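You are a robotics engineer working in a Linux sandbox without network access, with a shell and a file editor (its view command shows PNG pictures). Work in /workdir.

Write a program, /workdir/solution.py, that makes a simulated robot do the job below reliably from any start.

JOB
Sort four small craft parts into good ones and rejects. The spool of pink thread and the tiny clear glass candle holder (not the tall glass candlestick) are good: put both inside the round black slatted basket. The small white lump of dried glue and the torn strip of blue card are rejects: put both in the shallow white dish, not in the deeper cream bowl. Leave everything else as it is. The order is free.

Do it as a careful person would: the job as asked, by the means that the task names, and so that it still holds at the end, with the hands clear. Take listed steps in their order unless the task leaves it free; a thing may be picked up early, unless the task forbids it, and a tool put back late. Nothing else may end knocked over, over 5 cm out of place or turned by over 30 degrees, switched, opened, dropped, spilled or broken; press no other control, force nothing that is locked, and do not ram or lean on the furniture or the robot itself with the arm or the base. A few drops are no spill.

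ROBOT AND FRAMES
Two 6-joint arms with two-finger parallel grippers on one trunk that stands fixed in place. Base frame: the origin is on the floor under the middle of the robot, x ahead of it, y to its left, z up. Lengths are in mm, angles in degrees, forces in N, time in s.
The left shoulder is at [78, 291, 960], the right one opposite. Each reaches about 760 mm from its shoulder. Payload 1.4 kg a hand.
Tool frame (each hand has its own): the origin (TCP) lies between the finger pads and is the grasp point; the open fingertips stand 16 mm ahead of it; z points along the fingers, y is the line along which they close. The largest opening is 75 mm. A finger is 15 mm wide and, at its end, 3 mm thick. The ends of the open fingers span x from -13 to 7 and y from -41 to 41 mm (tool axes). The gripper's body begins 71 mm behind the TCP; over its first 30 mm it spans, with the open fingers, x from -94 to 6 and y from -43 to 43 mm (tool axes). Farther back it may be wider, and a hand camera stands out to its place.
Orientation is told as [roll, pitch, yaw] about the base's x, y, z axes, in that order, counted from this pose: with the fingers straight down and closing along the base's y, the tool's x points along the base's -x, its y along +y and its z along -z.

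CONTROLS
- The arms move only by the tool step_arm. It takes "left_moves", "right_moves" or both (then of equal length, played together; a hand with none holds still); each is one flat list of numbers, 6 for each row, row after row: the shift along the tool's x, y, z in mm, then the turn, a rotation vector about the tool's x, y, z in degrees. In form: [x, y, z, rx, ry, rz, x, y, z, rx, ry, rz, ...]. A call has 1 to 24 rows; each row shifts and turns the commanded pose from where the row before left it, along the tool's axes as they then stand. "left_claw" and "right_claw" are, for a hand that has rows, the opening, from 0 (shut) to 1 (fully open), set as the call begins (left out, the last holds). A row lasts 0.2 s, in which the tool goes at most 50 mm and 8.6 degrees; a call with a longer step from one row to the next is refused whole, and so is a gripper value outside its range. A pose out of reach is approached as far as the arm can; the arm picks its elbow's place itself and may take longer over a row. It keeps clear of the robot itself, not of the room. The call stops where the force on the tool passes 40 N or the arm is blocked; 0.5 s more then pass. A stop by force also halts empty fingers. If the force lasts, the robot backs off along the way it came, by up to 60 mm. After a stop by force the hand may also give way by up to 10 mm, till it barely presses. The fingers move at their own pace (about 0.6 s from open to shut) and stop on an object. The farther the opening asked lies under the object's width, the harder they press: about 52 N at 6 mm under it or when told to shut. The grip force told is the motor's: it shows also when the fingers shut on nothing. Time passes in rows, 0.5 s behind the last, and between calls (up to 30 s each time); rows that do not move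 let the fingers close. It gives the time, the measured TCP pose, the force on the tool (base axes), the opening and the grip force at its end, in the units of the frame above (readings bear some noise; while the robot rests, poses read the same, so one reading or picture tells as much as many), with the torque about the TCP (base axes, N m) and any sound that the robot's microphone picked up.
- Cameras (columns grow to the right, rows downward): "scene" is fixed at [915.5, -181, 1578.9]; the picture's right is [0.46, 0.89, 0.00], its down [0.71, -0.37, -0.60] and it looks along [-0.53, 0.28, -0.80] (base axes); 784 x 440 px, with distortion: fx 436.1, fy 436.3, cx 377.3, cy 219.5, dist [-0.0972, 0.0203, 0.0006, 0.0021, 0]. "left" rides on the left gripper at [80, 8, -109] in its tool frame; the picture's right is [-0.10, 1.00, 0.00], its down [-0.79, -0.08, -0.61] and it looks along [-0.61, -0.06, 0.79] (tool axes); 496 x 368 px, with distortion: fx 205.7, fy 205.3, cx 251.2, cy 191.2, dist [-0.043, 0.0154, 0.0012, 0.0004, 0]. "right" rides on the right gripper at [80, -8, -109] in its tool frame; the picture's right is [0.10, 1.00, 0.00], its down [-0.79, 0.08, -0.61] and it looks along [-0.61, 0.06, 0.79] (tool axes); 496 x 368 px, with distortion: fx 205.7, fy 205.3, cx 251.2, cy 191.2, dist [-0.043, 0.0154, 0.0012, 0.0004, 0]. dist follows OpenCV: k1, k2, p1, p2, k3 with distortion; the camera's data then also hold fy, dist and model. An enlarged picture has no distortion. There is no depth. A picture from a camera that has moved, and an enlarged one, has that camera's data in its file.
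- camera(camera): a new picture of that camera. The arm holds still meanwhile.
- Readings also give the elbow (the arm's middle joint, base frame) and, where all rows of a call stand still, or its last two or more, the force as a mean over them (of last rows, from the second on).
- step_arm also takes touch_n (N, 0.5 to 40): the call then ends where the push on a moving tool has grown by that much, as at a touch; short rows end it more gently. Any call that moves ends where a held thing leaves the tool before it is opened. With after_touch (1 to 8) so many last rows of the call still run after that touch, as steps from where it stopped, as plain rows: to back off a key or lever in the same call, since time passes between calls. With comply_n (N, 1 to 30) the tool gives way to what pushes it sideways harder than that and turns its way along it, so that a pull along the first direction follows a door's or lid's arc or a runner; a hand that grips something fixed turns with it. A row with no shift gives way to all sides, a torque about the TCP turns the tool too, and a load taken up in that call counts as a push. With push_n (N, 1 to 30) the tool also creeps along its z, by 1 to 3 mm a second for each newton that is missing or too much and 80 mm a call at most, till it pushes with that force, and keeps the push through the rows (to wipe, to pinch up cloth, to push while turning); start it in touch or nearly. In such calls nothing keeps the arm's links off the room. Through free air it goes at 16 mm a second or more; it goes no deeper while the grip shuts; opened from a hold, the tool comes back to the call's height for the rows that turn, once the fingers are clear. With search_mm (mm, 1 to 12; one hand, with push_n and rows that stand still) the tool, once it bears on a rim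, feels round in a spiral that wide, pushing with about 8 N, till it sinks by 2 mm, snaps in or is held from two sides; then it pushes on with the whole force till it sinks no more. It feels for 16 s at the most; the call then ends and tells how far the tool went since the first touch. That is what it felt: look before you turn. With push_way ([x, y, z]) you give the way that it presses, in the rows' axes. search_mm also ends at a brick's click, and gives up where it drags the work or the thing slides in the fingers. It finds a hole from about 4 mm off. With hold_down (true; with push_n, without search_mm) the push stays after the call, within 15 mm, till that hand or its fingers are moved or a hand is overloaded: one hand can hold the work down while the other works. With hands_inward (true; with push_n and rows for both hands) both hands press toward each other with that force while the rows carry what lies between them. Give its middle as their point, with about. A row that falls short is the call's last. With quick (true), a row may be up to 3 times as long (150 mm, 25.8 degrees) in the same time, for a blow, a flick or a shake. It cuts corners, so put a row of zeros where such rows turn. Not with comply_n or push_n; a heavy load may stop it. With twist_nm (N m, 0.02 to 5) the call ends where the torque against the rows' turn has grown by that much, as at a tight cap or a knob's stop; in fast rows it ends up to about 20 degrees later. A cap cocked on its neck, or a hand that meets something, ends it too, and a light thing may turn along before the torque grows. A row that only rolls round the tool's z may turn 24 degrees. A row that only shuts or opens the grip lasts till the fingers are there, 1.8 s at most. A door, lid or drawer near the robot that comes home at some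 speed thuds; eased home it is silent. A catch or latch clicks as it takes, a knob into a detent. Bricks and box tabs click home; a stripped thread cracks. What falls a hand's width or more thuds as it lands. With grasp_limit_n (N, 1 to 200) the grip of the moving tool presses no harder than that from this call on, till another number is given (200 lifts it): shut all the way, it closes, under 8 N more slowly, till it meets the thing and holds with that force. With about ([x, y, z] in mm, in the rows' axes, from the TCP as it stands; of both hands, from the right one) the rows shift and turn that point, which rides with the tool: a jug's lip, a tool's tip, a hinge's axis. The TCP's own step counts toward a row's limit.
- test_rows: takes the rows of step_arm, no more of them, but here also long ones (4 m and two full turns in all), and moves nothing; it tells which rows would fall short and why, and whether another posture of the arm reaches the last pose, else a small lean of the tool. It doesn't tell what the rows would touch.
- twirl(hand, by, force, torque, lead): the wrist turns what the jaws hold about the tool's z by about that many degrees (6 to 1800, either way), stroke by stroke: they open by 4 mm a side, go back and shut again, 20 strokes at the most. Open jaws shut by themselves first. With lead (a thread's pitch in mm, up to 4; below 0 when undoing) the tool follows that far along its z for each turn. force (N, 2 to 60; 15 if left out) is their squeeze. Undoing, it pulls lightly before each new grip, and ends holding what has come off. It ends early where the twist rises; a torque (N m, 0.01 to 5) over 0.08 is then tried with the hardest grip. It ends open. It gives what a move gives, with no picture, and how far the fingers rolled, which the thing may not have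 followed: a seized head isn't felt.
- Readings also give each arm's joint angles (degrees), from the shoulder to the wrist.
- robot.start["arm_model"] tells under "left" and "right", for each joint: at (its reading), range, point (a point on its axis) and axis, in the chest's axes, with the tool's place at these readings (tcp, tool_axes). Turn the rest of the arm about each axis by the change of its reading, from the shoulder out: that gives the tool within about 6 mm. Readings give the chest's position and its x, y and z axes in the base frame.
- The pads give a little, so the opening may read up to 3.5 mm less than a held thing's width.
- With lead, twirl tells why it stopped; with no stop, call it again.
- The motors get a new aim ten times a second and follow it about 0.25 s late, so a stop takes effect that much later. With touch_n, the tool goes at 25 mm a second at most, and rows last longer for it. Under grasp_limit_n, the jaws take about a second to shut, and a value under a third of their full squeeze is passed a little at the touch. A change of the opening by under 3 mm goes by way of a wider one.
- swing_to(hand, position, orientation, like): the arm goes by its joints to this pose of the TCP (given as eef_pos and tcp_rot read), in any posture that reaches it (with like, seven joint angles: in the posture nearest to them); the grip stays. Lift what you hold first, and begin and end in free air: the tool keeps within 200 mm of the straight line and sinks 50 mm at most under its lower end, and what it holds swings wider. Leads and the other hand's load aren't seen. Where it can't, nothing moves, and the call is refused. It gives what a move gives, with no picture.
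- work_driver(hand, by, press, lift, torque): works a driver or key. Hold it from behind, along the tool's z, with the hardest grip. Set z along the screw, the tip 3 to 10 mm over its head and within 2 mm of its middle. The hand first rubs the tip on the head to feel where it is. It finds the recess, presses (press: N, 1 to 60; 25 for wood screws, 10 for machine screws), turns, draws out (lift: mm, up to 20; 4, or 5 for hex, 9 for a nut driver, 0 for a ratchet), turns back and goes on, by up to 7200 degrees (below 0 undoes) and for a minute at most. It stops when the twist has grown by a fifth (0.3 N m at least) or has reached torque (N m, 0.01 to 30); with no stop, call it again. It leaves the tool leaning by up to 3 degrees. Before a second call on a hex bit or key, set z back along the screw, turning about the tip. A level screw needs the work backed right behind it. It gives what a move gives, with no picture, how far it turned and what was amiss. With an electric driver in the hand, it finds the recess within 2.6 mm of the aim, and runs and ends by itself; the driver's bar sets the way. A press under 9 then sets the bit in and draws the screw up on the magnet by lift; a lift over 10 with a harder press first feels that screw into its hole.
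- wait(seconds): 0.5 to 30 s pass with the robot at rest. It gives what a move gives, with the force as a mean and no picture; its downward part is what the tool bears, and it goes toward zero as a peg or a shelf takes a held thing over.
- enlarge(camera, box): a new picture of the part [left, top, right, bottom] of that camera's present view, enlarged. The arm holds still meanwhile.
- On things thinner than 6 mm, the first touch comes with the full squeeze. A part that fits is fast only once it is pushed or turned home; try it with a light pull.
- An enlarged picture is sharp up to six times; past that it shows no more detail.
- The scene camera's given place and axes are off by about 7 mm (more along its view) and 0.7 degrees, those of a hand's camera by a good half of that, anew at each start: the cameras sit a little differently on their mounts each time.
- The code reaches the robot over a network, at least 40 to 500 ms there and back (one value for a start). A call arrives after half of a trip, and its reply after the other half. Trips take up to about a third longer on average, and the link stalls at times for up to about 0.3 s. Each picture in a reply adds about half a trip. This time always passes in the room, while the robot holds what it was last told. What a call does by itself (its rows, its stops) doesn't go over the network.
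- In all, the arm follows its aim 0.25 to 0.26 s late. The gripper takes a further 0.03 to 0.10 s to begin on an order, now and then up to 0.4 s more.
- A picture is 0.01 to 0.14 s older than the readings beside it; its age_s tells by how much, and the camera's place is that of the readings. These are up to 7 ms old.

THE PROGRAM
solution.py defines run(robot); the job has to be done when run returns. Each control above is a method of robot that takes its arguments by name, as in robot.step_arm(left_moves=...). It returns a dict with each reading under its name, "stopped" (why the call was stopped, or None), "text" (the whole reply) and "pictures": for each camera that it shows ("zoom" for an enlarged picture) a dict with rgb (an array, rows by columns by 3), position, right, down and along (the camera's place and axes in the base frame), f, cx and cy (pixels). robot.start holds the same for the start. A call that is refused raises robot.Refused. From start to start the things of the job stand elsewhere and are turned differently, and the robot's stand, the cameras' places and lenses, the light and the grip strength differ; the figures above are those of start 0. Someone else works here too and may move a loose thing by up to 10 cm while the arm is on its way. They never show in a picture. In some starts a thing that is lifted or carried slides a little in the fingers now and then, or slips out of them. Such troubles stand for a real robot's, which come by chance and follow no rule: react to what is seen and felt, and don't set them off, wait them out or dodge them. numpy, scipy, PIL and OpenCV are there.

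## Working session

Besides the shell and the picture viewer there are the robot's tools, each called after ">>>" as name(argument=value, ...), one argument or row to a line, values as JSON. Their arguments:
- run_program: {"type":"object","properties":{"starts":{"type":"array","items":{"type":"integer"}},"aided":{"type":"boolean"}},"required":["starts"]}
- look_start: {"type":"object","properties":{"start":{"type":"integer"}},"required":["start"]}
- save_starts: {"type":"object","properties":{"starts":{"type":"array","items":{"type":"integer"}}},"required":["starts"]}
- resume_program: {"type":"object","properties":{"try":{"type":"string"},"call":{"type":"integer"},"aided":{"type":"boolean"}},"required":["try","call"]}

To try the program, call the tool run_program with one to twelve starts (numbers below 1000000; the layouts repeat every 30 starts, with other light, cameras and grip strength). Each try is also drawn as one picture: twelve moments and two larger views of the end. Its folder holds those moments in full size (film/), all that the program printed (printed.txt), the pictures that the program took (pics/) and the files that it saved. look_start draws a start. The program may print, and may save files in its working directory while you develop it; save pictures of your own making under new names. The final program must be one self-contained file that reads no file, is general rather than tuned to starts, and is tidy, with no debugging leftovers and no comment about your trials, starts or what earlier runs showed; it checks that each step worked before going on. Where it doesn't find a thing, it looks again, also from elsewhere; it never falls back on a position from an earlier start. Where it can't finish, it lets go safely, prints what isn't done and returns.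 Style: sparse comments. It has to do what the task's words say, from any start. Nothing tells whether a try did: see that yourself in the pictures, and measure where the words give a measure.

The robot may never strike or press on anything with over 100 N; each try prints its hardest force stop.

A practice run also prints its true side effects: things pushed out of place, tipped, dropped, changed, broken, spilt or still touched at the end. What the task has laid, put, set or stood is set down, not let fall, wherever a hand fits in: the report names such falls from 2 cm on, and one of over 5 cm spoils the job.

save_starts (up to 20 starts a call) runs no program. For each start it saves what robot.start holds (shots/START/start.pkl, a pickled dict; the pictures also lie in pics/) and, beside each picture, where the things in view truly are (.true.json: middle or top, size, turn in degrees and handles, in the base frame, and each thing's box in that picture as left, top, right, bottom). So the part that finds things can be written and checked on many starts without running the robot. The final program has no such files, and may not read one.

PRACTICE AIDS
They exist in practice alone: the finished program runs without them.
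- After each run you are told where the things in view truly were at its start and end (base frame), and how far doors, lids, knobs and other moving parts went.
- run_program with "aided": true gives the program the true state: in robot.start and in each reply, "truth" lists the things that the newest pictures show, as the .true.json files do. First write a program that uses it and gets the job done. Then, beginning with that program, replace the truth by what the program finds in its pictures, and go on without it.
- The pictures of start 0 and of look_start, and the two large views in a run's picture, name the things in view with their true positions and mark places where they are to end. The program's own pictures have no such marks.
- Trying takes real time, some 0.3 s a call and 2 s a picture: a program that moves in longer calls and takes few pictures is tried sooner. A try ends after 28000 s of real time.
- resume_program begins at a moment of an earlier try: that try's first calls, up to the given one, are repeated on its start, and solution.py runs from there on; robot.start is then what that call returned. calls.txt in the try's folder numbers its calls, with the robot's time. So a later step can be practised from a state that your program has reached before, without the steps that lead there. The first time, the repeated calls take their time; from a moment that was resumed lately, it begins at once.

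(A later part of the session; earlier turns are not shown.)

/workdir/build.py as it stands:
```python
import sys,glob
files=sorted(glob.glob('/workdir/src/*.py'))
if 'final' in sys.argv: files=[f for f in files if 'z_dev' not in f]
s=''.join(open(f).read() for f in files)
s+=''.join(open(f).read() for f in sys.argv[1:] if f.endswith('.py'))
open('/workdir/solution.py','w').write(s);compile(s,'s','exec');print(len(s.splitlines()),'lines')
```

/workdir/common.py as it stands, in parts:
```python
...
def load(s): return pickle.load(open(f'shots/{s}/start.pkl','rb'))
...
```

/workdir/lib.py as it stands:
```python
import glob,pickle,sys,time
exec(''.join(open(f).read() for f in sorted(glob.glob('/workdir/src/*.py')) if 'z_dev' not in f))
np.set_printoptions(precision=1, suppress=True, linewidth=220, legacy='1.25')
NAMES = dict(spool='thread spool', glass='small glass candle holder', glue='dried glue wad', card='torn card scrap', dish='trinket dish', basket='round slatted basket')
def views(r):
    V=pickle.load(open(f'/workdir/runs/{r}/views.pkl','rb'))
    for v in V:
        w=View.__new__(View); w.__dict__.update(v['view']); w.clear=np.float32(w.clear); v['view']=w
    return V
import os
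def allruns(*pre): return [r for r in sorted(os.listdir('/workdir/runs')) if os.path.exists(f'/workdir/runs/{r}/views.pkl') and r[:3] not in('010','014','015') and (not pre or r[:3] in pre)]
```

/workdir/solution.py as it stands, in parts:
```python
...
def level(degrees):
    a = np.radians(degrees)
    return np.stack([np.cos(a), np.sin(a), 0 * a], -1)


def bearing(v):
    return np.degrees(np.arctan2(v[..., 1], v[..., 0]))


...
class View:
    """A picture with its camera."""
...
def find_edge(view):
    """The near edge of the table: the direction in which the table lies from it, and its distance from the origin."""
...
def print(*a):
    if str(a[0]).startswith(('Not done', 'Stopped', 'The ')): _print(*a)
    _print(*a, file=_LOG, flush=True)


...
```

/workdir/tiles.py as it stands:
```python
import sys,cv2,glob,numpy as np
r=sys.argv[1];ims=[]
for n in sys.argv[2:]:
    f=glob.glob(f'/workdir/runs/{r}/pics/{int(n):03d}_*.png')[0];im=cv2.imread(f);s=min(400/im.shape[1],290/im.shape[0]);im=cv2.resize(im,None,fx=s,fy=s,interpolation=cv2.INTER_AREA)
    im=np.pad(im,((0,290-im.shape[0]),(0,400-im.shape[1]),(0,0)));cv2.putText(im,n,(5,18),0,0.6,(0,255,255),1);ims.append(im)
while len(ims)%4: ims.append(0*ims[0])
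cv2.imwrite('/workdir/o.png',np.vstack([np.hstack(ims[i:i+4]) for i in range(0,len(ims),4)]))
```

```bash
cd /workdir && grep -v -e sight -e OVER -e plan -e steer -e stroke runs/069_start496/dev.txt | cut -c1-180 | sed -n 12,90p
```

```text
  MOVED torn card scrap [458.0, -127.0, 759.0] [461.0, -122.0, 759.0] call 28
  MOVED torn card scrap [461.0, -122.0, 759.0] [465.0, -117.0, 759.0] call 29
  MOVED torn card scrap [465.0, -117.0, 759.0] [470.0, -111.0, 759.0] call 30
  MOVED torn card scrap [470.0, -111.0, 759.0] [474.0, -105.0, 759.0] call 31
  MOVED torn card scrap [474.0, -105.0, 759.0] [478.0, -100.0, 759.0] call 32
  shut    #33 tips 9.4 cmd [-1.2  1.1 -3. ] F [-6.2 -2.4  1.3] gap 0.0 35.8 obj(tool) [ 0.2  5.2 16.4] z 759.0 tilt 0
  ! swept #35 tips 59.6 cmd [1.9 1.4 9.2] F [-1.2  0.  -1.9] gap 74.6 0.1 obj(tool) [-0.8  8.5 67.1] z 759.0 tilt 0
  look #37 [] twist [-0.4 -4.9  3.9] shift [-2.8  3.9  3.2] mounts 3
  spot card 0.92 at [498. -99.] yaw 142 err [6.3 4.6] eyaw 1 (close 0.92)
  look #41 [] twist [-0.4 -4.9  3.9] shift [-2.8  3.9  3.2] mounts 3
  spot card 0.91 at [495. -99.] yaw 142 err [3.6 4.8] eyaw 1 (close 0.91)
  landed  #46 tips 4.2 cmd [ -4.2  -0.2 -14.2] F [4.3 1.4 6.1] gap 41.3 0.1 obj(tool) [-0.2 -6.1 12.4] z 759.0 tilt 0
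  MOVED torn card scrap [478.0, -100.0, 759.0] [485.0, -93.0, 759.0] call 47
  shut    #48 tips 4.1 cmd [-10.5  -4.8 -14.4] F [5.  1.5 4.8] gap 15.3 4.8 obj(tool) [ 1.4 -3.4 12.3] z 759.0 tilt 0
  landed  #50 tips 2.8 cmd [ -9.8  -4.3 -17.1] F [-5.5 -3.3  4.5] gap 23.4 0.2 obj(tool) [ 1.  -2.5 11.1] z 759.0 tilt 0
  shut    #51 tips 3.0 cmd [-11.3  -5.5 -17.4] F [ 0.6 -1.6  5.2] gap 15.9 6.3 obj(tool) [ 1.3 -3.1 11.3] z 759.0 tilt 0
  shut    #52 tips 3.0 cmd [-11.2  -5.5 -17.4] F [ 0.5 -0.1  6. ] gap 15.9 7.1 obj(tool) [ 1.2 -3.  11.3] z 759.0 tilt 0
  margin 51
  STOP call 53 stopped in row 8 (right hand): the held thing left the tool; the commanded pose is now the measured one
  picked  #54 tips 9.5 cmd [-0.3  0.  -0.1] F [5.4 1.9 1.4] gap 10.4 5.2 obj(tool) [ 2.3 -3.4 17.4] z 759.0 tilt 0
  fall 9 [-10.2  -6.4 -64.7   6.3   0. ]
  STOP call 55 stopped in row 3 (right hand): the held thing left the tool; the commanded pose is now the measured one
  ! putback #56 tips 32.9 cmd [0.2 0.  0.1] F [3.3 0.2 0.2] gap 0.0 39.5 obj(tool) [ 3.9 -0.8 40.8] z 759.0 tilt 0
! not inside card none
SURVEY ['card']
PICK card 104.6 card 0.82 at [500. -90.] yaw 144 err [-2.6  2.3] eyaw 2
  look #72 [] twist [-0.4 -4.9  3.9] shift [-3.2  3.8  3.2] mounts 4
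  spot card 0.92 at [508. -89.] yaw 142 err [6.3 3.6] eyaw 0 (close 0.92)
  look #76 [] twist [-0.4 -4.9  3.9] shift [-3.2  3.8  3.2] mounts 4
  spot card 0.91 at [505. -89.] yaw 142 err [3.1 3.2] eyaw 0 (close 0.91)
  landed  #81 tips 4.2 cmd [  2.4  -2.6 -11.9] F [2.9 2.  3.4] gap 41.6 0.0 obj(tool) [-0.6 -4.3 12.6] z 759.0 tilt 0
  MOVED torn card scrap [488.0, -89.0, 759.0] [491.0, -85.0, 759.0] call 82
  MOVED torn card scrap [491.0, -85.0, 759.0] [494.0, -81.0, 759.0] call 83
  shut    #83 tips 3.8 cmd [ -3.7  -6.1 -11.6] F [-5.4 -0.3  4.9] gap 15.3 5.0 obj(tool) [ 2.1 -1.2 11.8] z 759.0 tilt 0
  landed  #85 tips 2.9 cmd [ -3.8  -5.4 -14.7] F [-5.9 -2.4  5.1] gap 23.4 0.1 obj(tool) [ 2.5 -0.7 10.8] z 759.0 tilt 0
  shut    #86 tips 3.1 cmd [ -4.8  -6.1 -14.9] F [-3.7 -1.1  5.3] gap 15.9 7.1 obj(tool) [ 2.9 -1.9 10.9] z 759.0 tilt 0
  shut    #87 tips 3.1 cmd [ -4.8  -6.1 -14.9] F [-2.9 -1.4  6.2] gap 15.9 6.7 obj(tool) [ 2.9 -1.9 10.9] z 759.0 tilt 0
  margin 65
  STOP call 88 stopped in row 12 (right hand): the held thing left the tool; the commanded pose is now the measured one
  ! failed #92 tips 77.1 cmd [1.5 0.8 7.3] F [ 2.6  1.2 -1.5] gap 74.9 0.0 obj(tool) [10.6  4.1 84.8] z 759.0 tilt 0
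! not inside card none
SURVEY ['card']
PICK card 156.7 card 0.77 at [505. -83.] yaw 142 err [-1.7  2.7] eyaw -2
  look #105 [] twist [-0.4 -4.9  3.9] shift [-3.2  3.8  3.2] mounts 5
  spot card 0.91 at [514. -80.] yaw 144 err [7.8 4.9] eyaw 0 (close 0.91)
  MOVED torn card scrap [492.0, -82.0, 759.0] [526.0, -150.0, 759.0] call 108
  look #109 [] twist [-0.4 -4.9  3.9] shift [-3.2  3.8  3.2] mounts 5
! lost none (close 0.12)
  ! failed #113 tips 91.7 cmd [0.9 1.  7.2] F [-0.8 -0.1 -2. ] gap 74.9 0.2 obj(tool) [-21.4 -40.9 121.7] z 759.0 tilt 0
! not inside card none
SURVEY ['card']
PICK card 189.1 card 0.83 at [ 539. -152.] yaw 148 err [-1.4  1. ] eyaw 2
  look #126 ['basket'] twist [-0.8 -1.8  2.9] shift [-6.4  2.3 -0.6] mounts 6
  spot card 0.87 at [ 537. -150.] yaw 146 err [-3.5  2.7] eyaw 0 (close 0.87)
  look #130 [] twist [-0.8 -1.8  2.9] shift [-6.4  2.3 -0.6] mounts 6
  spot card 0.79 at [ 536. -149.] yaw 146 err [-4.8  4.4] eyaw 0 (close 0.79)
  landed  #135 tips -0.7 cmd [ -4.2   0.4 -11. ] F [-2.3 -1.6  2.3] gap 41.1 0.1 obj(tool) [-6.9 -2.4  8.7] z 759.0 tilt 0
  shut    #137 tips -0.9 cmd [ -6.7  -1.8 -10.9] F [2.2 2.  2.5] gap 17.4 1.8 obj(tool) [-5.8 -1.   8.4] z 759.0 tilt 0
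  shut    #138 tips -0.6 cmd [ -6.8  -2.2 -11.2] F [6.5 2.4 3.3] gap 16.4 5.0 obj(tool) [-5.8 -1.4  8.7] z 759.0 tilt 0
  margin 44
  STOP call 139 stopped in row 11 (right hand): the held thing left the tool; the commanded pose is now the measured one
  ! failed #143 tips 76.1 cmd [0.  0.1 7.4] F [6.2 2.4 0.1] gap 74.6 0.0 obj(tool) [ 8.6 -2.5 84. ] z 759.0 tilt 0
! not inside card none
SURVEY ['card']
PICK card 236.2 card 0.83 at [ 535. -151.] yaw 156 err [-1.4 -0.1] eyaw -1
  look #156 ['basket'] twist [-1.6 -1.3  2.5] shift [-5.4  1.8 -0.6] mounts 6
  spot card 0.83 at [ 533. -149.] yaw 156 err [-3.6  2.3] eyaw -1 (close 0.83)
  look #160 ['basket'] twist [-1.9 -1.4  2.6] shift [-5.1  2.  -0.1] mounts 6
  spot card 0.78 at [ 531. -149.] yaw 156 err [-4.7  1.9] eyaw -1 (close 0.78)
  landed  #165 tips -1.2 cmd [ -5.1  -1.4 -11.2] F [1.3 0.3 4.2] gap 41.9 0.0 obj(tool) [-4.5 -1.7 10.2] z 759.0 tilt 0
  MOVED torn card scrap [522.0, -148.0, 759.0] [524.0, -144.0, 759.0] call 167
  shut    #167 tips -1.5 cmd [ -7.4  -3.2 -11. ] F [-4.4 -0.7  3. ] gap 16.9 5.6 obj(tool) [-3.6  0.1  9.6] z 759.0 tilt 2
  shut    #168 tips -1.4 cmd [ -7.6  -3.  -11.1] F [-4.  -0.9  4.2] gap 16.9 6.4 obj(tool) [-3.3  0.3  9.6] z 759.0 tilt 2
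  margin 41
  picked  #170 tips 44.3 cmd [-1.3  0.7  4.2] F [ 3.2  0.7 -1.6] gap 16.9 5.5 obj(tool) [-3.7 -1.4 10.6] z 804.0 tilt 3
  fall 8 [ -1.1 -11.9  -0.1   0.1   0. ]
  look #172 ['dish'] twist [-2.1 -2.   2.5] shift [ 2.1 -2.2 -2.2] mounts 6
  fall 8 [ -1.2 -12.    0.1  -0.    0. ]
  lowered #179 tips 15.0 cmd [ -3.5  -2.9 -10.6] F [2.8 2.2 2.4] gap 16.9 5.3 obj(tool) [ 1.  -1.1  9.1] z 774.0 tilt 3
```

```bash
cd /workdir && python3 - <<'E'
import cv2,numpy as np
a=cv2.imread('runs/069_start409/pics/013_scene.png');b=cv2.imread('runs/069_start409/pics/021_right.png')
a=cv2.resize(a,None,fx=1.5,fy=1.5);b=cv2.resize(b,None,fx=660/368*0.6,fy=660/368*0.6)
b=np.pad(b,((0,660-b.shape[0]),(0,0),(0,0)))
cv2.imwrite('o.png',np.hstack([a,b]))
E
```

```text
(no output)
```

View /workdir/o.png

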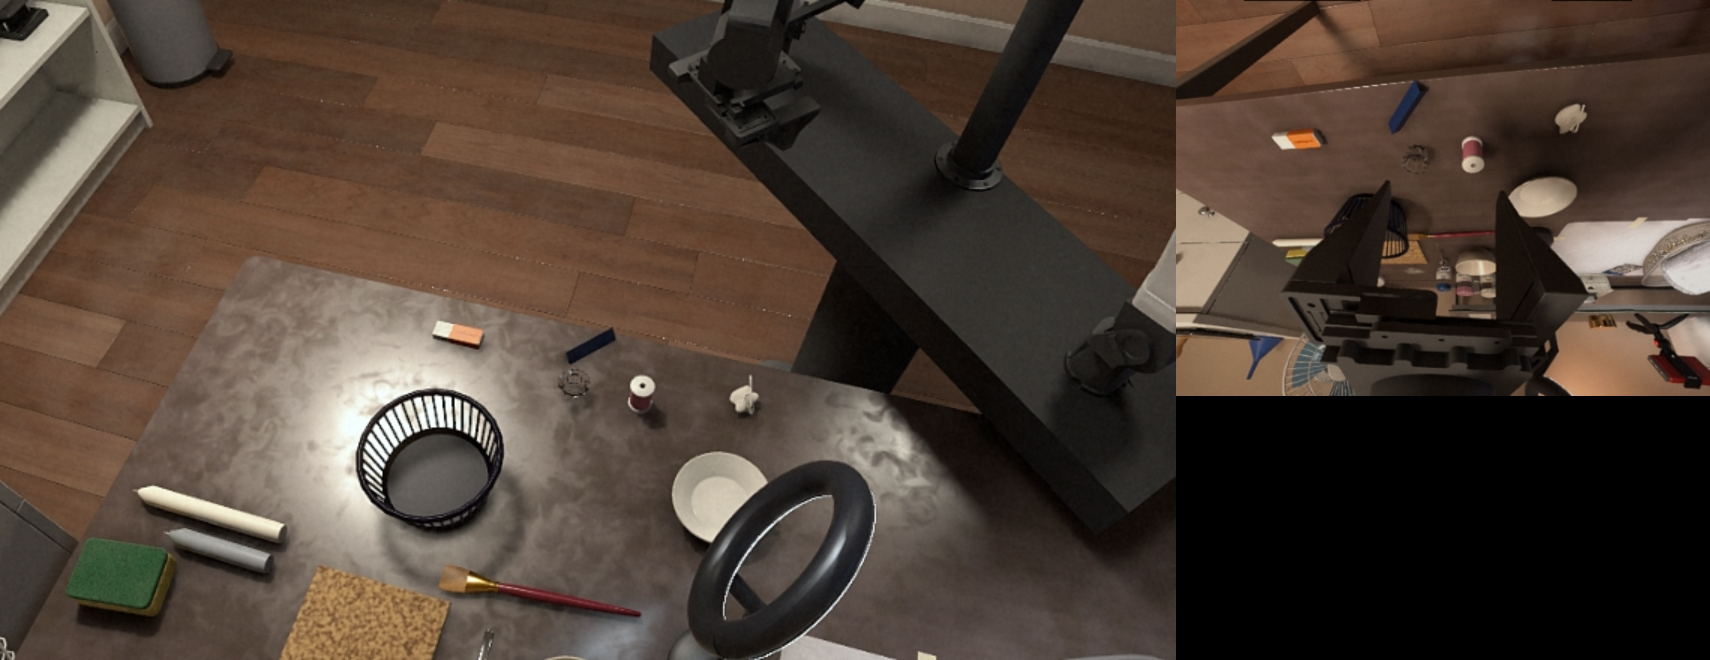

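```bash
cd /workdir && cat > t_edge2.py <<'E'
from lib import *
import json
rows=[]
for s in sorted(map(int,os.listdir('shots'))):
    st=pickle.load(open(f'shots/{s}/start.pkl','rb'))
    inward,edge=find_edge(View(st['pictures']['scene']))
    true=170+[50,0,50,50,0,0,0,0,50,50,50,100,50,0,50,0,50,50,0,100,50,50,100,50,100,50,50,50,100,100][s%30]
    p=true*level(45)-250*level(135)
    rows.append((s,bearing(inward),edge-p@inward))
rows=np.array(rows);print(len(rows),np.percentile(rows[:,1:],[0,5,50,95,100],axis=0).T);print(rows[np.abs(rows[:,2])>22])
E
python3 t_edge2.py; python3 build.py final; awk 'length>120' solution.py | wc -l; python3 -m pyflakes solution.py 2>&1 | head; grep -n -e 'print(' -e 'open(' -e truth -e '#' solution.py
```

```text
80 [[ 44.   44.   45.   46.   46. ]
 [-27.  -19.   -1.   14.8  29. ]]
[[ 16.   45.  -25. ]
 [ 39.   44.   22.7]
 [122.   45.  -27. ]
 [134.   45.   29. ]]
1420 lines
0
python3.13: No module named pyflakes
26:# Openings at which the fingers meet an upright card: high on its slopes, and at its feet.
29:# Places for the hand camera to search, as radius and bearing from the arm's base.
32:# Grip height on the part and its place ahead of the TCP, each for a near and a far goal.
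36:# Container walls as (radius, height) of foot and rim, and their half thickness.
105:# The glue lump as balls (x, y, z, radius) and strings; it is gripped securely only across its y.
530:            # The points of one outline err together, so each outline counts as 20 of them at most.
576:            sharp = (points[:, 2] > TABLE + 20) | (containers[i].kind == "basket")  # the dish's foot is in its shade
861:        aligned = carried(part.at, turn(heading[i, None] * UP), part.shape)  # as the closing fingers turn it
1151:        by_flap = self.held == "card" and not self.arm.dropped  # a flap is too thin to show in the opening
1192:            for gap, height in ((clear, 3), (4, 8)):  # any lower, a fingertip can wedge in the fold
1207:        drift = 45 * self.inward  # what slips near the edge is to land on the table
1370:        print(f"The {kind} was let go in the {GOALS[kind]}, but could not be made out there.")
1415:        print(f"Stopped by a refused call: {refusal}")
1420:            print(f"Not done: the {kind} is not in the {goal}.")
```

>>> run_program(
  starts=[5020,5021,5022,5023,5024,5025,5026,5027,5028,5029],
  aided=false,
)

```text
start 5020: the program ran to its end; ended at 381 s after 214 calls; force stops 0; side effects: none; picture: runs/070_start5020/film.png
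truly, at the start (base frame, mm): thread spool middle [485.0, 19.0, 771.0], turned -154.0 degrees; round slatted basket middle [638.0, -22.0, 788.0], turned 44.0 degrees; small glass candle holder middle [447.0, 91.0, 764.0], turned 147.0 degrees; dried glue wad middle [325.0, 48.0, 756.0], turned 144.0 degrees; trinket dish middle [511.0, 150.0, 762.0], turned -45.0 degrees; torn card scrap middle [501.0, -74.0, 759.0], turned 156.0 degrees; ring light middle [514.0, 321.0, 955.0], turned -45.0 degrees; ring light key middle [493.0, 309.0, 772.0], slid to -0.0 (shut 0.0, open 2.0); eraser middle [553.0, -161.0, 756.0], turned -45.0 degrees; wide glue brush middle [624.0, 175.0, 756.0], turned -41.0 degrees; brush water cup middle [596.0, 401.0, 793.0], turned -45.0 degrees
truly, at the end (base frame, mm): thread spool middle [681.0, -16.0, 775.0], turned -159.0 degrees; round slatted basket middle [639.0, -22.0, 788.0], turned 44.0 degrees; small glass candle holder middle [436.0, 83.0, 764.0], turned 152.0 degrees; dried glue wad middle [502.0, 163.0, 764.0], turned 63.0 degrees; trinket dish middle [510.0, 150.0, 762.0], turned -46.0 degrees; torn card scrap middle [524.0, 140.0, 769.0], turned -138.0 degrees; shallow plastic tub middle [273.0, 668.0, 777.0], turned -28.0 degrees
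truly, parts that move: ring light key slides from 0 (shut) to 2 (open) mm: -0 at the start, -0 to -0 on the way, -0 at the end

start 5021: the program ran to its end; ended at 275 s after 152 calls; force stops 0; side effects: thread spool was let fall 4 cm into its place; picture: runs/070_start5021/film.png
truly, at the start (base frame, mm): thread spool middle [622.0, 39.0, 771.0], turned 33.0 degrees; round slatted basket middle [765.0, -34.0, 788.0], turned -45.0 degrees; small glass candle holder middle [624.0, -76.0, 764.0], turned -144.0 degrees; dried glue wad middle [435.0, 13.0, 756.0], turned 150.0 degrees; trinket dish middle [509.0, 113.0, 762.0], turned 11.0 degrees; torn card scrap middle [574.0, -142.0, 759.0], turned 24.0 degrees; ring light middle [620.0, 286.0, 955.0], turned -45.0 degrees
truly, at the end (base frame, mm): thread spool middle [756.0, -67.0, 768.0], turned -26.0 degrees; round slatted basket middle [762.0, -40.0, 788.0], turned -42.0 degrees; small glass candle holder middle [761.0, -28.0, 768.0], turned -158.0 degrees; dried glue wad middle [521.0, 104.0, 765.0], turned 66.0 degrees; trinket dish middle [509.0, 114.0, 762.0], turned 11.0 degrees; torn card scrap middle [503.0, 123.0, 771.0], turned 44.0 degrees; glued vase middle [361.0, 613.0, 802.0], turned -45.0 degrees; shallow plastic tub middle [380.0, 633.0, 777.0], turned -28.0 degrees
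truly, parts that move: ring light key slides from 0 (shut) to 2 (open) mm: -0 at the start, -0 to -0 on the way, -0 at the end

start 5022: the program ran to its end; ended at 454 s after 224 calls; force stops 0; side effects: none; picture: runs/070_start5022/film.png
truly, at the start (base frame, mm): thread spool middle [453.0, -29.0, 771.0], turned -110.0 degrees; round slatted basket middle [708.0, -121.0, 788.0], turned -35.0 degrees; small glass candle holder middle [500.0, 26.0, 764.0], turned -4.0 degrees; dried glue wad middle [418.0, 84.0, 756.0], turned 178.0 degrees; trinket dish middle [579.0, 84.0, 762.0], turned -36.0 degrees; torn card scrap middle [460.0, -96.0, 759.0], turned 24.0 degrees; ring light middle [549.0, 286.0, 955.0], turned -45.0 degrees; eraser middle [589.0, -196.0, 756.0], turned -45.0 degrees; ring light key middle [528.0, 274.0, 772.0], slid to -0.0 (shut 0.0, open 2.0)
truly, at the end (base frame, mm): thread spool middle [714.0, -122.0, 775.0], turned -132.0 degrees; round slatted basket middle [708.0, -121.0, 788.0], turned -35.0 degrees; small glass candle holder middle [745.0, -112.0, 769.0], turned -58.0 degrees; dried glue wad middle [595.0, 80.0, 764.0], turned 46.0 degrees; trinket dish middle [579.0, 84.0, 762.0], turned -36.0 degrees; torn card scrap middle [574.0, 94.0, 772.0], turned 43.0 degrees; glued vase middle [290.0, 613.0, 802.0], turned -45.0 degrees; glue dish middle [176.0, 719.0, 763.0], turned -26.0 degrees; shallow plastic tub middle [309.0, 633.0, 777.0], turned -28.0 degrees; flat glue brush middle [22.0, 810.0, 756.0], turned -53.0 degrees; silver glitter jar middle [168.0, 834.0, 811.0], turned -45.0 degrees; glue bottle lid middle [95.0, 894.0, 861.0], turned 105.0 degrees; glue bottle middle [95.0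, 894.0, 807.0], turned 105.0 degrees; tall glass candlestick middle [260.0, 861.0, 852.0], turned -35.0 degrees
truly, parts that move: ring light key slides from 0 (shut) to 2 (open) mm: -0 at the start, -0 to -0 on the way, -0 at the end

start 5023: the program ran to its end; ended at 314 s after 152 calls; force stops 0; side effects: none; picture: runs/070_start5023/film.png
truly, at the start (base frame, mm): thread spool middle [449.0, -153.0, 771.0], turned 107.0 degrees; round slatted basket middle [624.0, -33.0, 788.0], turned -45.0 degrees; small glass candle holder middle [359.0, 17.0, 764.0], turned 135.0 degrees; dried glue wad middle [309.0, 146.0, 756.0], turned -42.0 degrees; trinket dish middle [489.0, 99.0, 762.0], turned -127.0 degrees; torn card scrap middle [403.0, -75.0, 759.0], turned -124.0 degrees; ring light middle [479.0, 286.0, 955.0], turned -45.0 degrees; ring light key middle [457.0, 274.0, 772.0], slid to -0.0 (shut 0.0, open 2.0); wide glue brush middle [589.0, 139.0, 756.0], turned -41.0 degrees; brush water cup middle [561.0, 366.0, 793.0], turned -45.0 degrees; bead bowl middle [629.0, 262.0, 773.0], turned -45.0 degrees
truly, at the end (base frame, mm): thread spool middle [610.0, -41.0, 775.0], turned 109.0 degrees; round slatted basket middle [624.0, -33.0, 788.0], turned -45.0 degrees; small glass candle holder middle [651.0, -37.0, 768.0], turned 111.0 degrees; dried glue wad middle [471.0, 78.0, 772.0], turned -63.0 degrees; trinket dish middle [489.0, 99.0, 762.0], turned -127.0 degrees; torn card scrap middle [490.0, 100.0, 769.0], turned 145.0 degrees; glued vase middle [219.0, 613.0, 802.0], turned -45.0 degrees; shallow plastic tub middle [238.0, 633.0, 777.0], turned -28.0 degrees; glue dish middle [105.0, 719.0, 763.0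], turned -26.0 degrees; silver glitter jar lid middle [97.0, 834.0, 866.0], turned -45.0 degrees; silver glitter jar middle [97.0, 834.0, 811.0], turned -45.0 degrees; flat glue brush middle [-49.0, 810.0, 756.0], turned -53.0 degrees; tall glass candlestick middle [190.0, 861.0, 852.0], turned -35.0 degrees; glue bottle lid middle [24.0, 894.0, 861.0], turned 105.0 degrees; tripod clamp jaw middle [396.0, 794.0, 1029.0], slid to -0.3 (shut -2.0, open 20.0); ring light middle [479.0, 286.0, 955.0], turned -45.0 degrees
truly, parts that move: ring light key slides from 0 (shut) to 2 (open) mm: -0 at the start, -0 to -0 on the way, -0 at the end; tripod clamp jaw slides from -2 (shut) to 20 (open) mm: -0.3 at the start, -0.3 to -0.3 on the way, -0.3 at the end; tripod head turns from 0 (shut) to 25 (open) degrees: 0.2 at the start, 0.2 to 0.2 on the way, 0.2 at the end

start 5024: the program ran to its end; ended at 260 s after 149 calls; force stops 0; side effects: none; picture: runs/070_start5024/film.png
truly, at the start (base frame, mm): thread spool middle [571.0, 16.0, 771.0], turned -138.0 degrees; round slatted basket middle [675.0, -99.0, 788.0], turned 121.0 degrees; small glass candle holder middle [432.0, 70.0, 764.0], turned 12.0 degrees; dried glue wad middle [322.0, 155.0, 756.0], turned -83.0 degrees; trinket dish middle [546.0, 115.0, 762.0], turned -45.0 degrees; torn card scrap middle [497.0, -62.0, 759.0], turned 160.0 degrees; ring light middle [549.0, 286.0, 955.0], turned -45.0 degrees; ring light key middle [528.0, 274.0, 772.0], slid to -0.0 (shut 0.0, open 2.0); eraser middle [589.0, -196.0, 756.0], turned -45.0 degrees
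truly, at the end (base frame, mm): thread spool middle [650.0, -111.0, 775.0], turned -149.0 degrees; round slatted basket middle [673.0, -101.0, 788.0], turned 123.0 degrees; small glass candle holder middle [700.0, -104.0, 768.0], turned -16.0 degrees; dried glue wad middle [543.0, 98.0, 766.0], turned -75.0 degrees; trinket dish middle [548.0, 116.0, 762.0], turned -45.0 degrees; torn card scrap middle [546.0, 119.0, 767.0], turned -151.0 degrees; glued vase middle [290.0, 613.0, 802.0], turned -45.0 degrees; glue dish middle [176.0, 719.0, 763.0], turned -26.0 degrees; shallow plastic tub middle [309.0, 633.0, 777.0], turned -28.0 degrees; silver glitter jar lid middle [168.0, 834.0, 866.0], turned -45.0 degrees; flat glue brush middle [22.0, 810.0, 756.0], turned -53.0 degrees; silver glitter jar middle [168.0, 834.0, 811.0], turned -45.0 degrees; glue bottle lid middle [95.0, 894.0, 861.0], turned 105.0 degrees; glue bottle middle [95.0, 894.0, 807.0], turned 105.0 degrees; tall glass candlestick middle [260.0, 861.0, 852.0], turned -35.0 degrees
truly, parts that move: ring light key slides from 0 (shut) to 2 (open) mm: -0 at the start, -0 to -0 on the way, -0 at the end

start 5025: the program ran to its end; ended at 296 s after 172 calls; force stops 0; side effects: none; picture: runs/070_start5025/film.png
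truly, at the start (base frame, mm): thread spool middle [570.0, -126.0, 771.0], turned 106.0 degrees; round slatted basket middle [700.0, -202.0, 788.0], turned 117.0 degrees; small glass candle holder middle [417.0, 13.0, 764.0], turned -118.0 degrees; dried glue wad middle [329.0, 29.0, 756.0], turned 161.0 degrees; trinket dish middle [564.0, 12.0, 762.0], turned -138.0 degrees; torn card scrap middle [347.0, -91.0, 759.0], turned 142.0 degrees; ring light middle [549.0, 215.0, 955.0], turned -45.0 degrees; ring light key middle [528.0, 203.0, 772.0], slid to -0.0 (shut 0.0, open 2.0); eraser middle [589.0, -267.0, 756.0], turned -45.0 degrees
truly, at the end (base frame, mm): thread spool middle [687.0, -206.0, 775.0], turned 95.0 degrees; round slatted basket middle [700.0, -202.0, 788.0], turned 117.0 degrees; small glass candle holder middle [727.0, -207.0, 768.0], turned -133.0 degrees; dried glue wad middle [548.0, 0.0, 767.0], turned 101.0 degrees; trinket dish middle [563.0, 12.0, 762.0], turned -138.0 degrees; torn card scrap middle [567.0, 13.0, 762.0], turned 117.0 degrees; glued vase middle [290.0, 542.0, 802.0], turned -45.0 degrees; glue dish middle [176.0, 648.0, 763.0], turned -26.0 degrees; silver glitter jar lid middle [168.0, 764.0, 866.0], turned -45.0 degrees; shallow plastic tub middle [309.0, 562.0, 777.0], turned -28.0 degrees; flat glue brush middle [22.0, 739.0, 756.0], turned -53.0 degrees; silver glitter jar middle [168.0, 764.0, 811.0], turned -45.0 degrees; glue bottle lid middle [95.0, 823.0, 861.0], turned 105.0 degrees; glue bottle middle [95.0, 823.0, 807.0], turned 105.0 degrees; tall glass candlestick middle [260.0, 790.0, 852.0], turned -35.0 degrees
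truly, parts that move: ring light key slides from 0 (shut) to 2 (open) mm: -0 at the start, -0 to -0 on the way, -0 at the end

start 5026: the program ran to its end; ended at 290 s after 160 calls; force stops 0; side effects: none; picture: runs/070_start5026/film.png
truly, at the start (base frame, mm): thread spool middle [576.0, -105.0, 771.0], turned 118.0 degrees; round slatted basket middle [747.0, -146.0, 788.0], turned -171.0 degrees; small glass candle holder middle [606.0, 12.0, 764.0], turned 122.0 degrees; dried glue wad middle [330.0, 28.0, 756.0], turned -152.0 degrees; trinket dish middle [430.0, 115.0, 762.0], turned -134.0 degrees; torn card scrap middle [457.0, -128.0, 759.0], turned -40.0 degrees; ring light middle [549.0, 286.0, 955.0], turned -45.0 degrees; ring light key middle [528.0, 274.0, 772.0], slid to -0.0 (shut 0.0, open 2.0); eraser middle [589.0, -196.0, 756.0], turned -45.0 degrees
truly, at the end (base frame, mm): thread spool middle [727.0, -155.0, 775.0], turned 114.0 degrees; round slatted basket middle [744.0, -150.0, 788.0], turned -169.0 degrees; small glass candle holder middle [769.0, -139.0, 768.0], turned 97.0 degrees; dried glue wad middle [429.0, 95.0, 769.0], turned 80.0 degrees; trinket dish middle [430.0, 115.0, 762.0], turned -134.0 degrees; torn card scrap middle [433.0, 111.0, 771.0], turned 15.0 degrees; glued vase middle [290.0, 613.0, 802.0], turned -45.0 degrees; glue dish middle [176.0, 719.0, 763.0], turned -26.0 degrees; shallow plastic tub middle [309.0, 633.0, 777.0], turned -28.0 degrees; silver glitter jar lid middle [168.0, 834.0, 866.0], turned -45.0 degrees; flat glue brush middle [22.0, 810.0, 756.0], turned -53.0 degrees; silver glitter jar middle [168.0, 834.0, 811.0], turned -45.0 degrees; glue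 bottle lid middle [95.0, 894.0, 861.0], turned 105.0 degrees
truly, parts that move: ring light key slides from 0 (shut) to 2 (open) mm: -0 at the start, -0 to -0 on the way, -0 at the end

start 5027: the program ran to its end; ended at 272 s after 168 calls; force stops 0; side effects: none; picture: runs/070_start5027/film.png
truly, at the start (base frame, mm): thread spool middle [493.0, -30.0, 771.0], turned -117.0 degrees; round slatted basket middle [727.0, -145.0, 788.0], turned 23.0 degrees; small glass candle holder middle [619.0, -28.0, 764.0], turned -84.0 degrees; dried glue wad middle [413.0, 2.0, 756.0], turned -92.0 degrees; trinket dish middle [462.0, 87.0, 762.0], turned -46.0 degrees; torn card scrap middle [548.0, -80.0, 759.0], turned 72.0 degrees; ring light middle [549.0, 286.0, 955.0], turned -45.0 degrees; eraser middle [589.0, -196.0, 756.0], turned -45.0 degrees; ring light key middle [528.0, 274.0, 772.0], slid to -0.0 (shut 0.0, open 2.0)
truly, at the end (base frame, mm): thread spool middle [696.0, -153.0, 775.0], turned -108.0 degrees; round slatted basket middle [726.0, -146.0, 788.0], turned 22.0 degrees; small glass candle holder middle [749.0, -147.0, 768.0], turned -94.0 degrees; dried glue wad middle [456.0, 103.0, 768.0], turned -60.0 degrees; trinket dish middle [462.0, 87.0, 762.0], turned -46.0 degrees; torn card scrap middle [462.0, 87.0, 769.0], turned 47.0 degrees; glued vase middle [290.0, 613.0, 802.0], turned -45.0 degrees; glue dish middle [176.0, 719.0, 763.0], turned -26.0 degrees; shallow plastic tub middle [309.0, 633.0, 777.0], turned -28.0 degrees; silver glitter jar lid middle [168.0, 834.0, 866.0], turned -45.0 degrees; flat glue brush middle [22.0, 810.0, 756.0], turned -53.0 degrees; silver glitter jar middle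 [168.0, 834.0, 811.0], turned -45.0 degrees; glue bottle lid middle [95.0, 894.0, 861.0], turned 105.0 degrees; glue bottle middle [95.0, 894.0, 807.0], turned 105.0 degrees; tall glass candlestick middle [260.0, 861.0, 852.0], turned -35.0 degrees
truly, parts that move: ring light key slides from 0 (shut) to 2 (open) mm: -0 at the start, -0 to -0 on the way, -0 at the end

start 5028: the program ran to its end; ended at 462 s after 279 calls; force stops 0; side effects: none; picture: runs/070_start5028/film.png
truly, at the start (base frame, mm): thread spool middle [505.0, -212.0, 771.0], turned 147.0 degrees; round slatted basket middle [617.0, -130.0, 788.0], turned -39.0 degrees; small glass candle holder middle [497.0, -76.0, 764.0], turned -45.0 degrees; dried glue wad middle [339.0, 79.0, 756.0], turned 131.0 degrees; trinket dish middle [470.0, 47.0, 762.0], turned 101.0 degrees; torn card scrap middle [395.0, -121.0, 759.0], turned -77.0 degrees; ring light middle [549.0, 215.0, 955.0], turned -45.0 degrees
truly, at the end (base frame, mm): thread spool middle [591.0, -129.0, 775.0], turned 136.0 degrees; round slatted basket middle [616.0, -130.0, 788.0], turned -39.0 degrees; small glass candle holder middle [637.0, -141.0, 768.0], turned -20.0 degrees; dried glue wad middle [454.0, 57.0, 764.0], turned 98.0 degrees; trinket dish middle [470.0, 47.0, 762.0], turned 101.0 degrees; torn card scrap middle [472.0, 42.0, 770.0], turned -142.0 degrees; glue dish middle [176.0, 648.0, 763.0], turned -26.0 degrees; glued vase middle [290.0, 542.0, 802.0], turned -45.0 degrees; shallow plastic tub middle [309.0, 562.0, 777.0], turned -28.0 degrees
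truly, parts that move: ring light key slides from 0 (shut) to 2 (open) mm: -0 at the start, -0 to -0 on the way, -0 at the end

start 5029: the program ran to its end; ended at 469 s after 302 calls; force stops 0; side effects: none; picture: runs/070_start5029/film.png
truly, at the start (base frame, mm): thread spool middle [479.0, 33.0, 771.0], turned -93.0 degrees; round slatted basket middle [730.0, 2.0, 788.0], turned -45.0 degrees; small glass candle holder middle [540.0, -18.0, 764.0], turned -52.0 degrees; dried glue wad middle [371.0, 93.0, 756.0], turned -23.0 degrees; trinket dish middle [474.0, 185.0, 762.0], turned -138.0 degrees; torn card scrap middle [490.0, -66.0, 759.0], turned -178.0 degrees; ring light middle [585.0, 321.0, 955.0], turned -45.0 degrees; ring light key middle [563.0, 309.0, 772.0], slid to -0.0 (shut 0.0, open 2.0); eraser middle [624.0, -161.0, 756.0], turned -45.0 degrees
truly, at the end (base frame, mm): thread spool middle [712.0, 9.0, 775.0], turned -115.0 degrees; round slatted basket middle [727.0, 4.0, 788.0], turned -47.0 degrees; small glass candle holder middle [540.0, -18.0, 764.0], turned -52.0 degrees; dried glue wad middle [482.0, 201.0, 764.0], turned -131.0 degrees; trinket dish middle [473.0, 185.0, 762.0], turned -138.0 degrees; torn card scrap middle [490.0, -66.0, 759.0], turned -178.0 degrees; glued vase middle [325.0, 648.0, 802.0], turned -45.0 degrees; glue dish middle [211.0, 755.0, 763.0], turned -26.0 degrees; shallow plastic tub middle [344.0, 668.0, 777.0], turned -28.0 degrees; flat glue brush middle [57.0, 845.0, 756.0], turned -53.0 degrees; silver glitter jar lid middle [203.0, 870.0, 866.0], turned -45.0 degrees; silver glitter jar middle [203.0, 870.0, 811.0], turned -45.0 degrees
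truly, parts that move: ring light key slides from 0 (shut) to 2 (open) mm: -0 at the start, -0 to -0 on the way, -0 at the end
Not done: the glass is not in the basket.
Not done: the card is not in the dish.
```

View /workdir/runs/070_start5020/film.png

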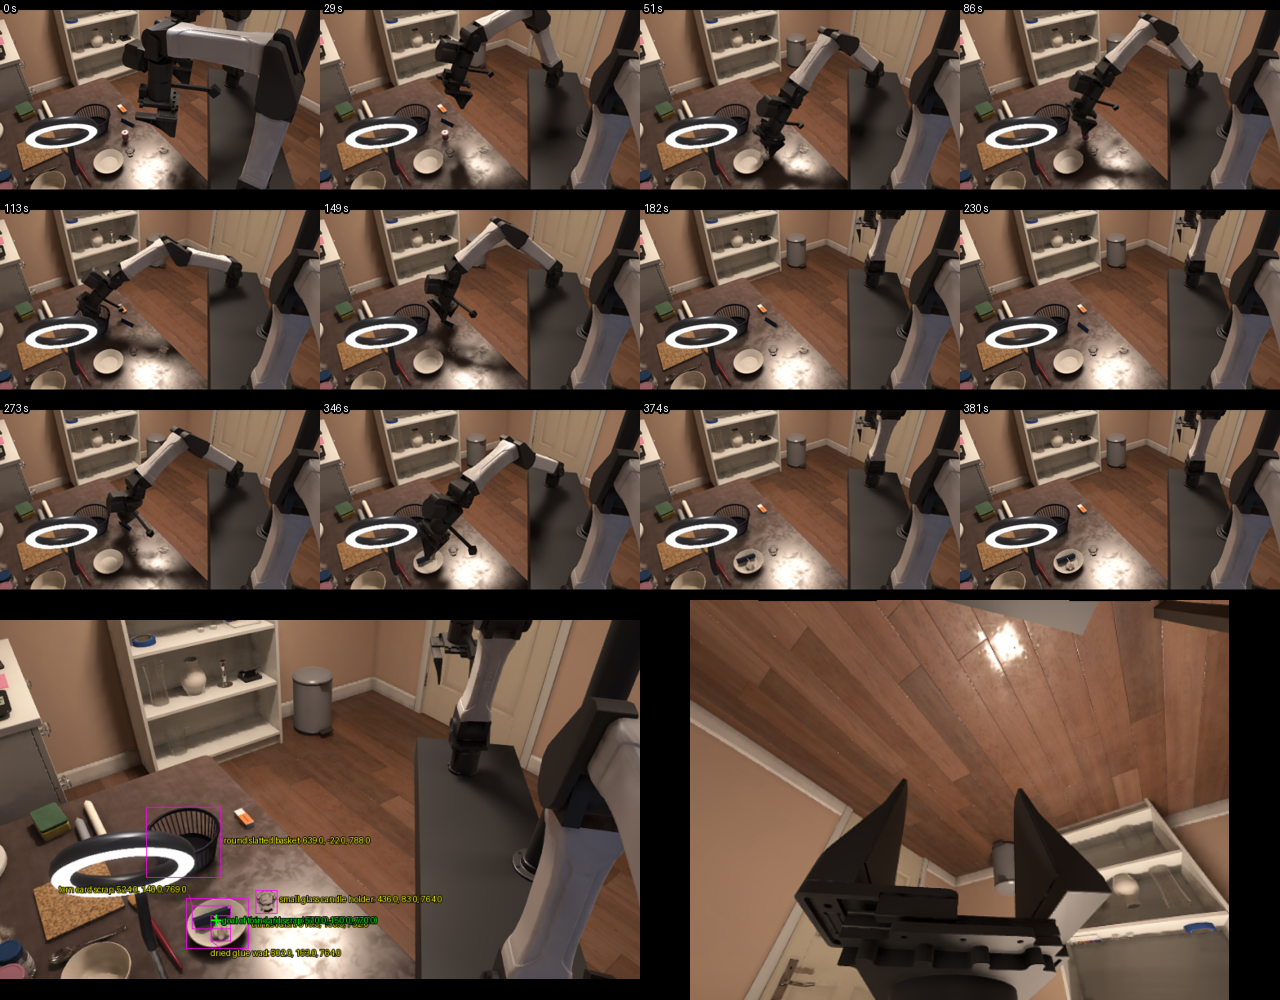

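View /workdir/runs/070_start5029/film.png

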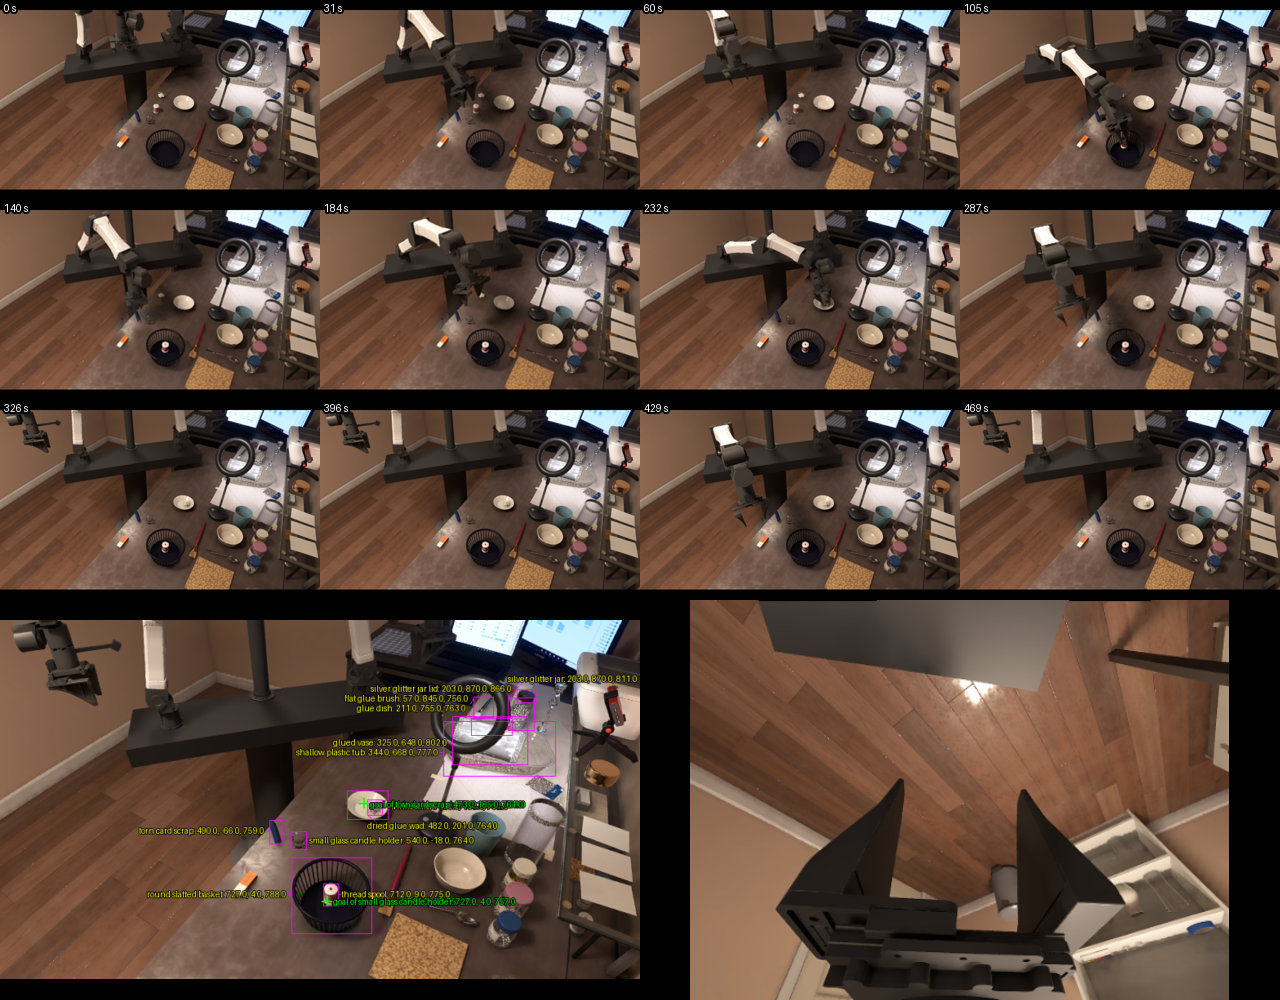

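```bash
cd /workdir && cp solution.py solution_070.bak && cp -r src src_070 && for s in 5020 5029; do cat runs/070_start$s/printed.txt; ls runs/070_start$s/pics | grep png | tr '\n' ' ' | sed 's/.png//g'; echo; done; python3 build.py
```

```text
000_left 000_right 000_scene 001_scene 002_zoom 003_zoom 005_zoom 006_zoom 011_scene 012_zoom 013_zoom 014_zoom 015_zoom 018_right 021_right 024_right 025_zoom 028_right 029_zoom 046_scene 047_zoom 051_right 052_zoom 056_right 057_zoom 066_right 070_scene 077_scene 087_scene 088_zoom 092_right 093_zoom 096_right 097_zoom 117_scene 118_zoom 119_scene 120_zoom 121_zoom 122_zoom 123_zoom 126_right 128_zoom 131_right 132_zoom 150_scene 151_zoom 152_scene 153_zoom 154_zoom 155_zoom 156_zoom 159_right 160_zoom 164_right 165_zoom 188_right 192_scene 195_scene 203_scene 204_zoom 207_right 208_zoom 211_right 212_zoom 223_right 228_scene 232_scene 240_scene 241_zoom 243_scene 244_zoom 245_zoom 246_zoom 247_zoom 
Not done: the glass is not in the basket.
Not done: the card is not in the dish.
000_left 000_right 000_scene 001_scene 002_zoom 003_zoom 005_zoom 006_zoom 013_right 015_right 016_zoom 026_scene 027_zoom 028_scene 029_zoom 030_zoom 031_zoom 032_zoom 036_right 038_right 041_right 043_right 046_right 048_right 051_right 053_right 056_right 057_zoom 060_right 061_zoom 071_right 075_scene 079_scene 090_scene 091_zoom 095_right 096_zoom 099_right 100_zoom 109_scene 110_zoom 111_scene 112_zoom 113_zoom 114_zoom 115_zoom 119_right 121_right 123_right 126_right 128_right 130_right 133_right 135_right 137_right 138_zoom 142_right 143_zoom 160_right 166_scene 170_scene 178_scene 179_zoom 181_scene 182_zoom 183_zoom 184_scene 185_zoom 186_zoom 187_zoom 188_zoom 191_right 193_right 196_right 198_right 200_right 202_right 204_right 207_right 208_scene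 209_zoom 210_zoom 211_zoom 212_zoom 214_right 216_right 218_right 220_right 223_right 225_right 227_right 229_right 234_scene 235_zoom 236_zoom 237_scene 238_zoom 239_zoom 240_zoom 241_zoom 244_right 246_right 248_right 251_right 253_right 255_right 257_right 259_right 260_scene 261_zoom 262_zoom 263_zoom 264_zoom 266_right 268_right 270_right 272_right 274_right 277_right 279_right 281_right 285_scene 286_zoom 287_zoom 288_scene 289_zoom 290_zoom 291_zoom 292_zoom 295_right 297_right 299_right 301_right 304_right 306_right 308_right 310_right 311_scene 312_zoom 313_zoom 314_zoom 315_zoom 317_right 319_right 321_right 323_right 325_right 327_right 330_right 332_right 336_scene 337_zoom 338_zoom 
1566 lines
```

>>> run_program(
  starts=[5020,5029],
  aided=true,
)

```text
start 5020: the program ran to its end; ended at 655 s after 348 calls; force stops 0; side effects: none; picture: runs/071_start5020/film.png
truly, at the start (base frame, mm): thread spool middle [485.0, 19.0, 771.0], turned -154.0 degrees; round slatted basket middle [638.0, -22.0, 788.0], turned 44.0 degrees; small glass candle holder middle [447.0, 91.0, 764.0], turned 147.0 degrees; dried glue wad middle [325.0, 48.0, 756.0], turned 144.0 degrees; trinket dish middle [511.0, 150.0, 762.0], turned -45.0 degrees; torn card scrap middle [501.0, -74.0, 759.0], turned 156.0 degrees; ring light middle [514.0, 321.0, 955.0], turned -45.0 degrees; ring light key middle [493.0, 309.0, 772.0], slid to -0.0 (shut 0.0, open 2.0); eraser middle [553.0, -161.0, 756.0], turned -45.0 degrees; wide glue brush middle [624.0, 175.0, 756.0], turned -41.0 degrees; brush water cup middle [596.0, 401.0, 793.0], turned -45.0 degrees
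truly, at the end (base frame, mm): thread spool middle [606.0, 2.0, 775.0], turned 163.0 degrees; round slatted basket middle [643.0, -19.0, 788.0], turned 44.0 degrees; small glass candle holder middle [679.0, -3.0, 768.0], turned 98.0 degrees; dried glue wad middle [525.0, 154.0, 764.0], turned -116.0 degrees; trinket dish middle [510.0, 150.0, 762.0], turned -45.0 degrees; torn card scrap middle [503.0, 162.0, 772.0], turned -132.0 degrees; shallow plastic tub middle [273.0, 668.0, 777.0], turned -28.0 degrees
truly, parts that move: ring light key slides from 0 (shut) to 2 (open) mm: -0 at the start, -0 to -0 on the way, -0 at the end
Not done: the glue is not in the dish.

start 5029: the program ran to its end; ended at 461 s after 300 calls; force stops 0; side effects: none; picture: runs/071_start5029/film.png
truly, at the start (base frame, mm): thread spool middle [479.0, 33.0, 771.0], turned -93.0 degrees; round slatted basket middle [730.0, 2.0, 788.0], turned -45.0 degrees; small glass candle holder middle [540.0, -18.0, 764.0], turned -52.0 degrees; dried glue wad middle [371.0, 93.0, 756.0], turned -23.0 degrees; trinket dish middle [474.0, 185.0, 762.0], turned -138.0 degrees; torn card scrap middle [490.0, -66.0, 759.0], turned -178.0 degrees; ring light middle [585.0, 321.0, 955.0], turned -45.0 degrees; ring light key middle [563.0, 309.0, 772.0], slid to -0.0 (shut 0.0, open 2.0); eraser middle [624.0, -161.0, 756.0], turned -45.0 degrees
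truly, at the end (base frame, mm): thread spool middle [714.0, 11.0, 775.0], turned -121.0 degrees; round slatted basket middle [726.0, 4.0, 788.0], turned -47.0 degrees; small glass candle holder middle [540.0, -18.0, 764.0], turned -52.0 degrees; dried glue wad middle [484.0, 201.0, 764.0], turned -134.0 degrees; trinket dish middle [474.0, 185.0, 762.0], turned -138.0 degrees; torn card scrap middle [490.0, -66.0, 759.0], turned -178.0 degrees; glued vase middle [325.0, 648.0, 802.0], turned -45.0 degrees; glue dish middle [211.0, 755.0, 763.0], turned -26.0 degrees; shallow plastic tub middle [344.0, 668.0, 777.0], turned -28.0 degrees; flat glue brush middle [57.0, 845.0, 756.0], turned -53.0 degrees; silver glitter jar lid middle [203.0, 870.0, 866.0], turned -45.0 degrees; silver glitter jar middle [203.0, 870.0, 811.0], turned -45.0 degrees
truly, parts that move: ring light key slides from 0 (shut) to 2 (open) mm: -0 at the start, -0 to -0 on the way, -0 at the end
Not done: the glass is not in the basket.
Not done: the card is not in the dish.
```

```bash
cd /workdir && python3 tiles.py 070_start5020 21 24 25 28 29 46 47 88 244 245 246 247 && cp o.png o1.png && python3 tiles.py 070_start5029 2 3 5 6 13 15 16 36 95 96 99 100 && cp o.png o2.png
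```

```text
(no output)
```

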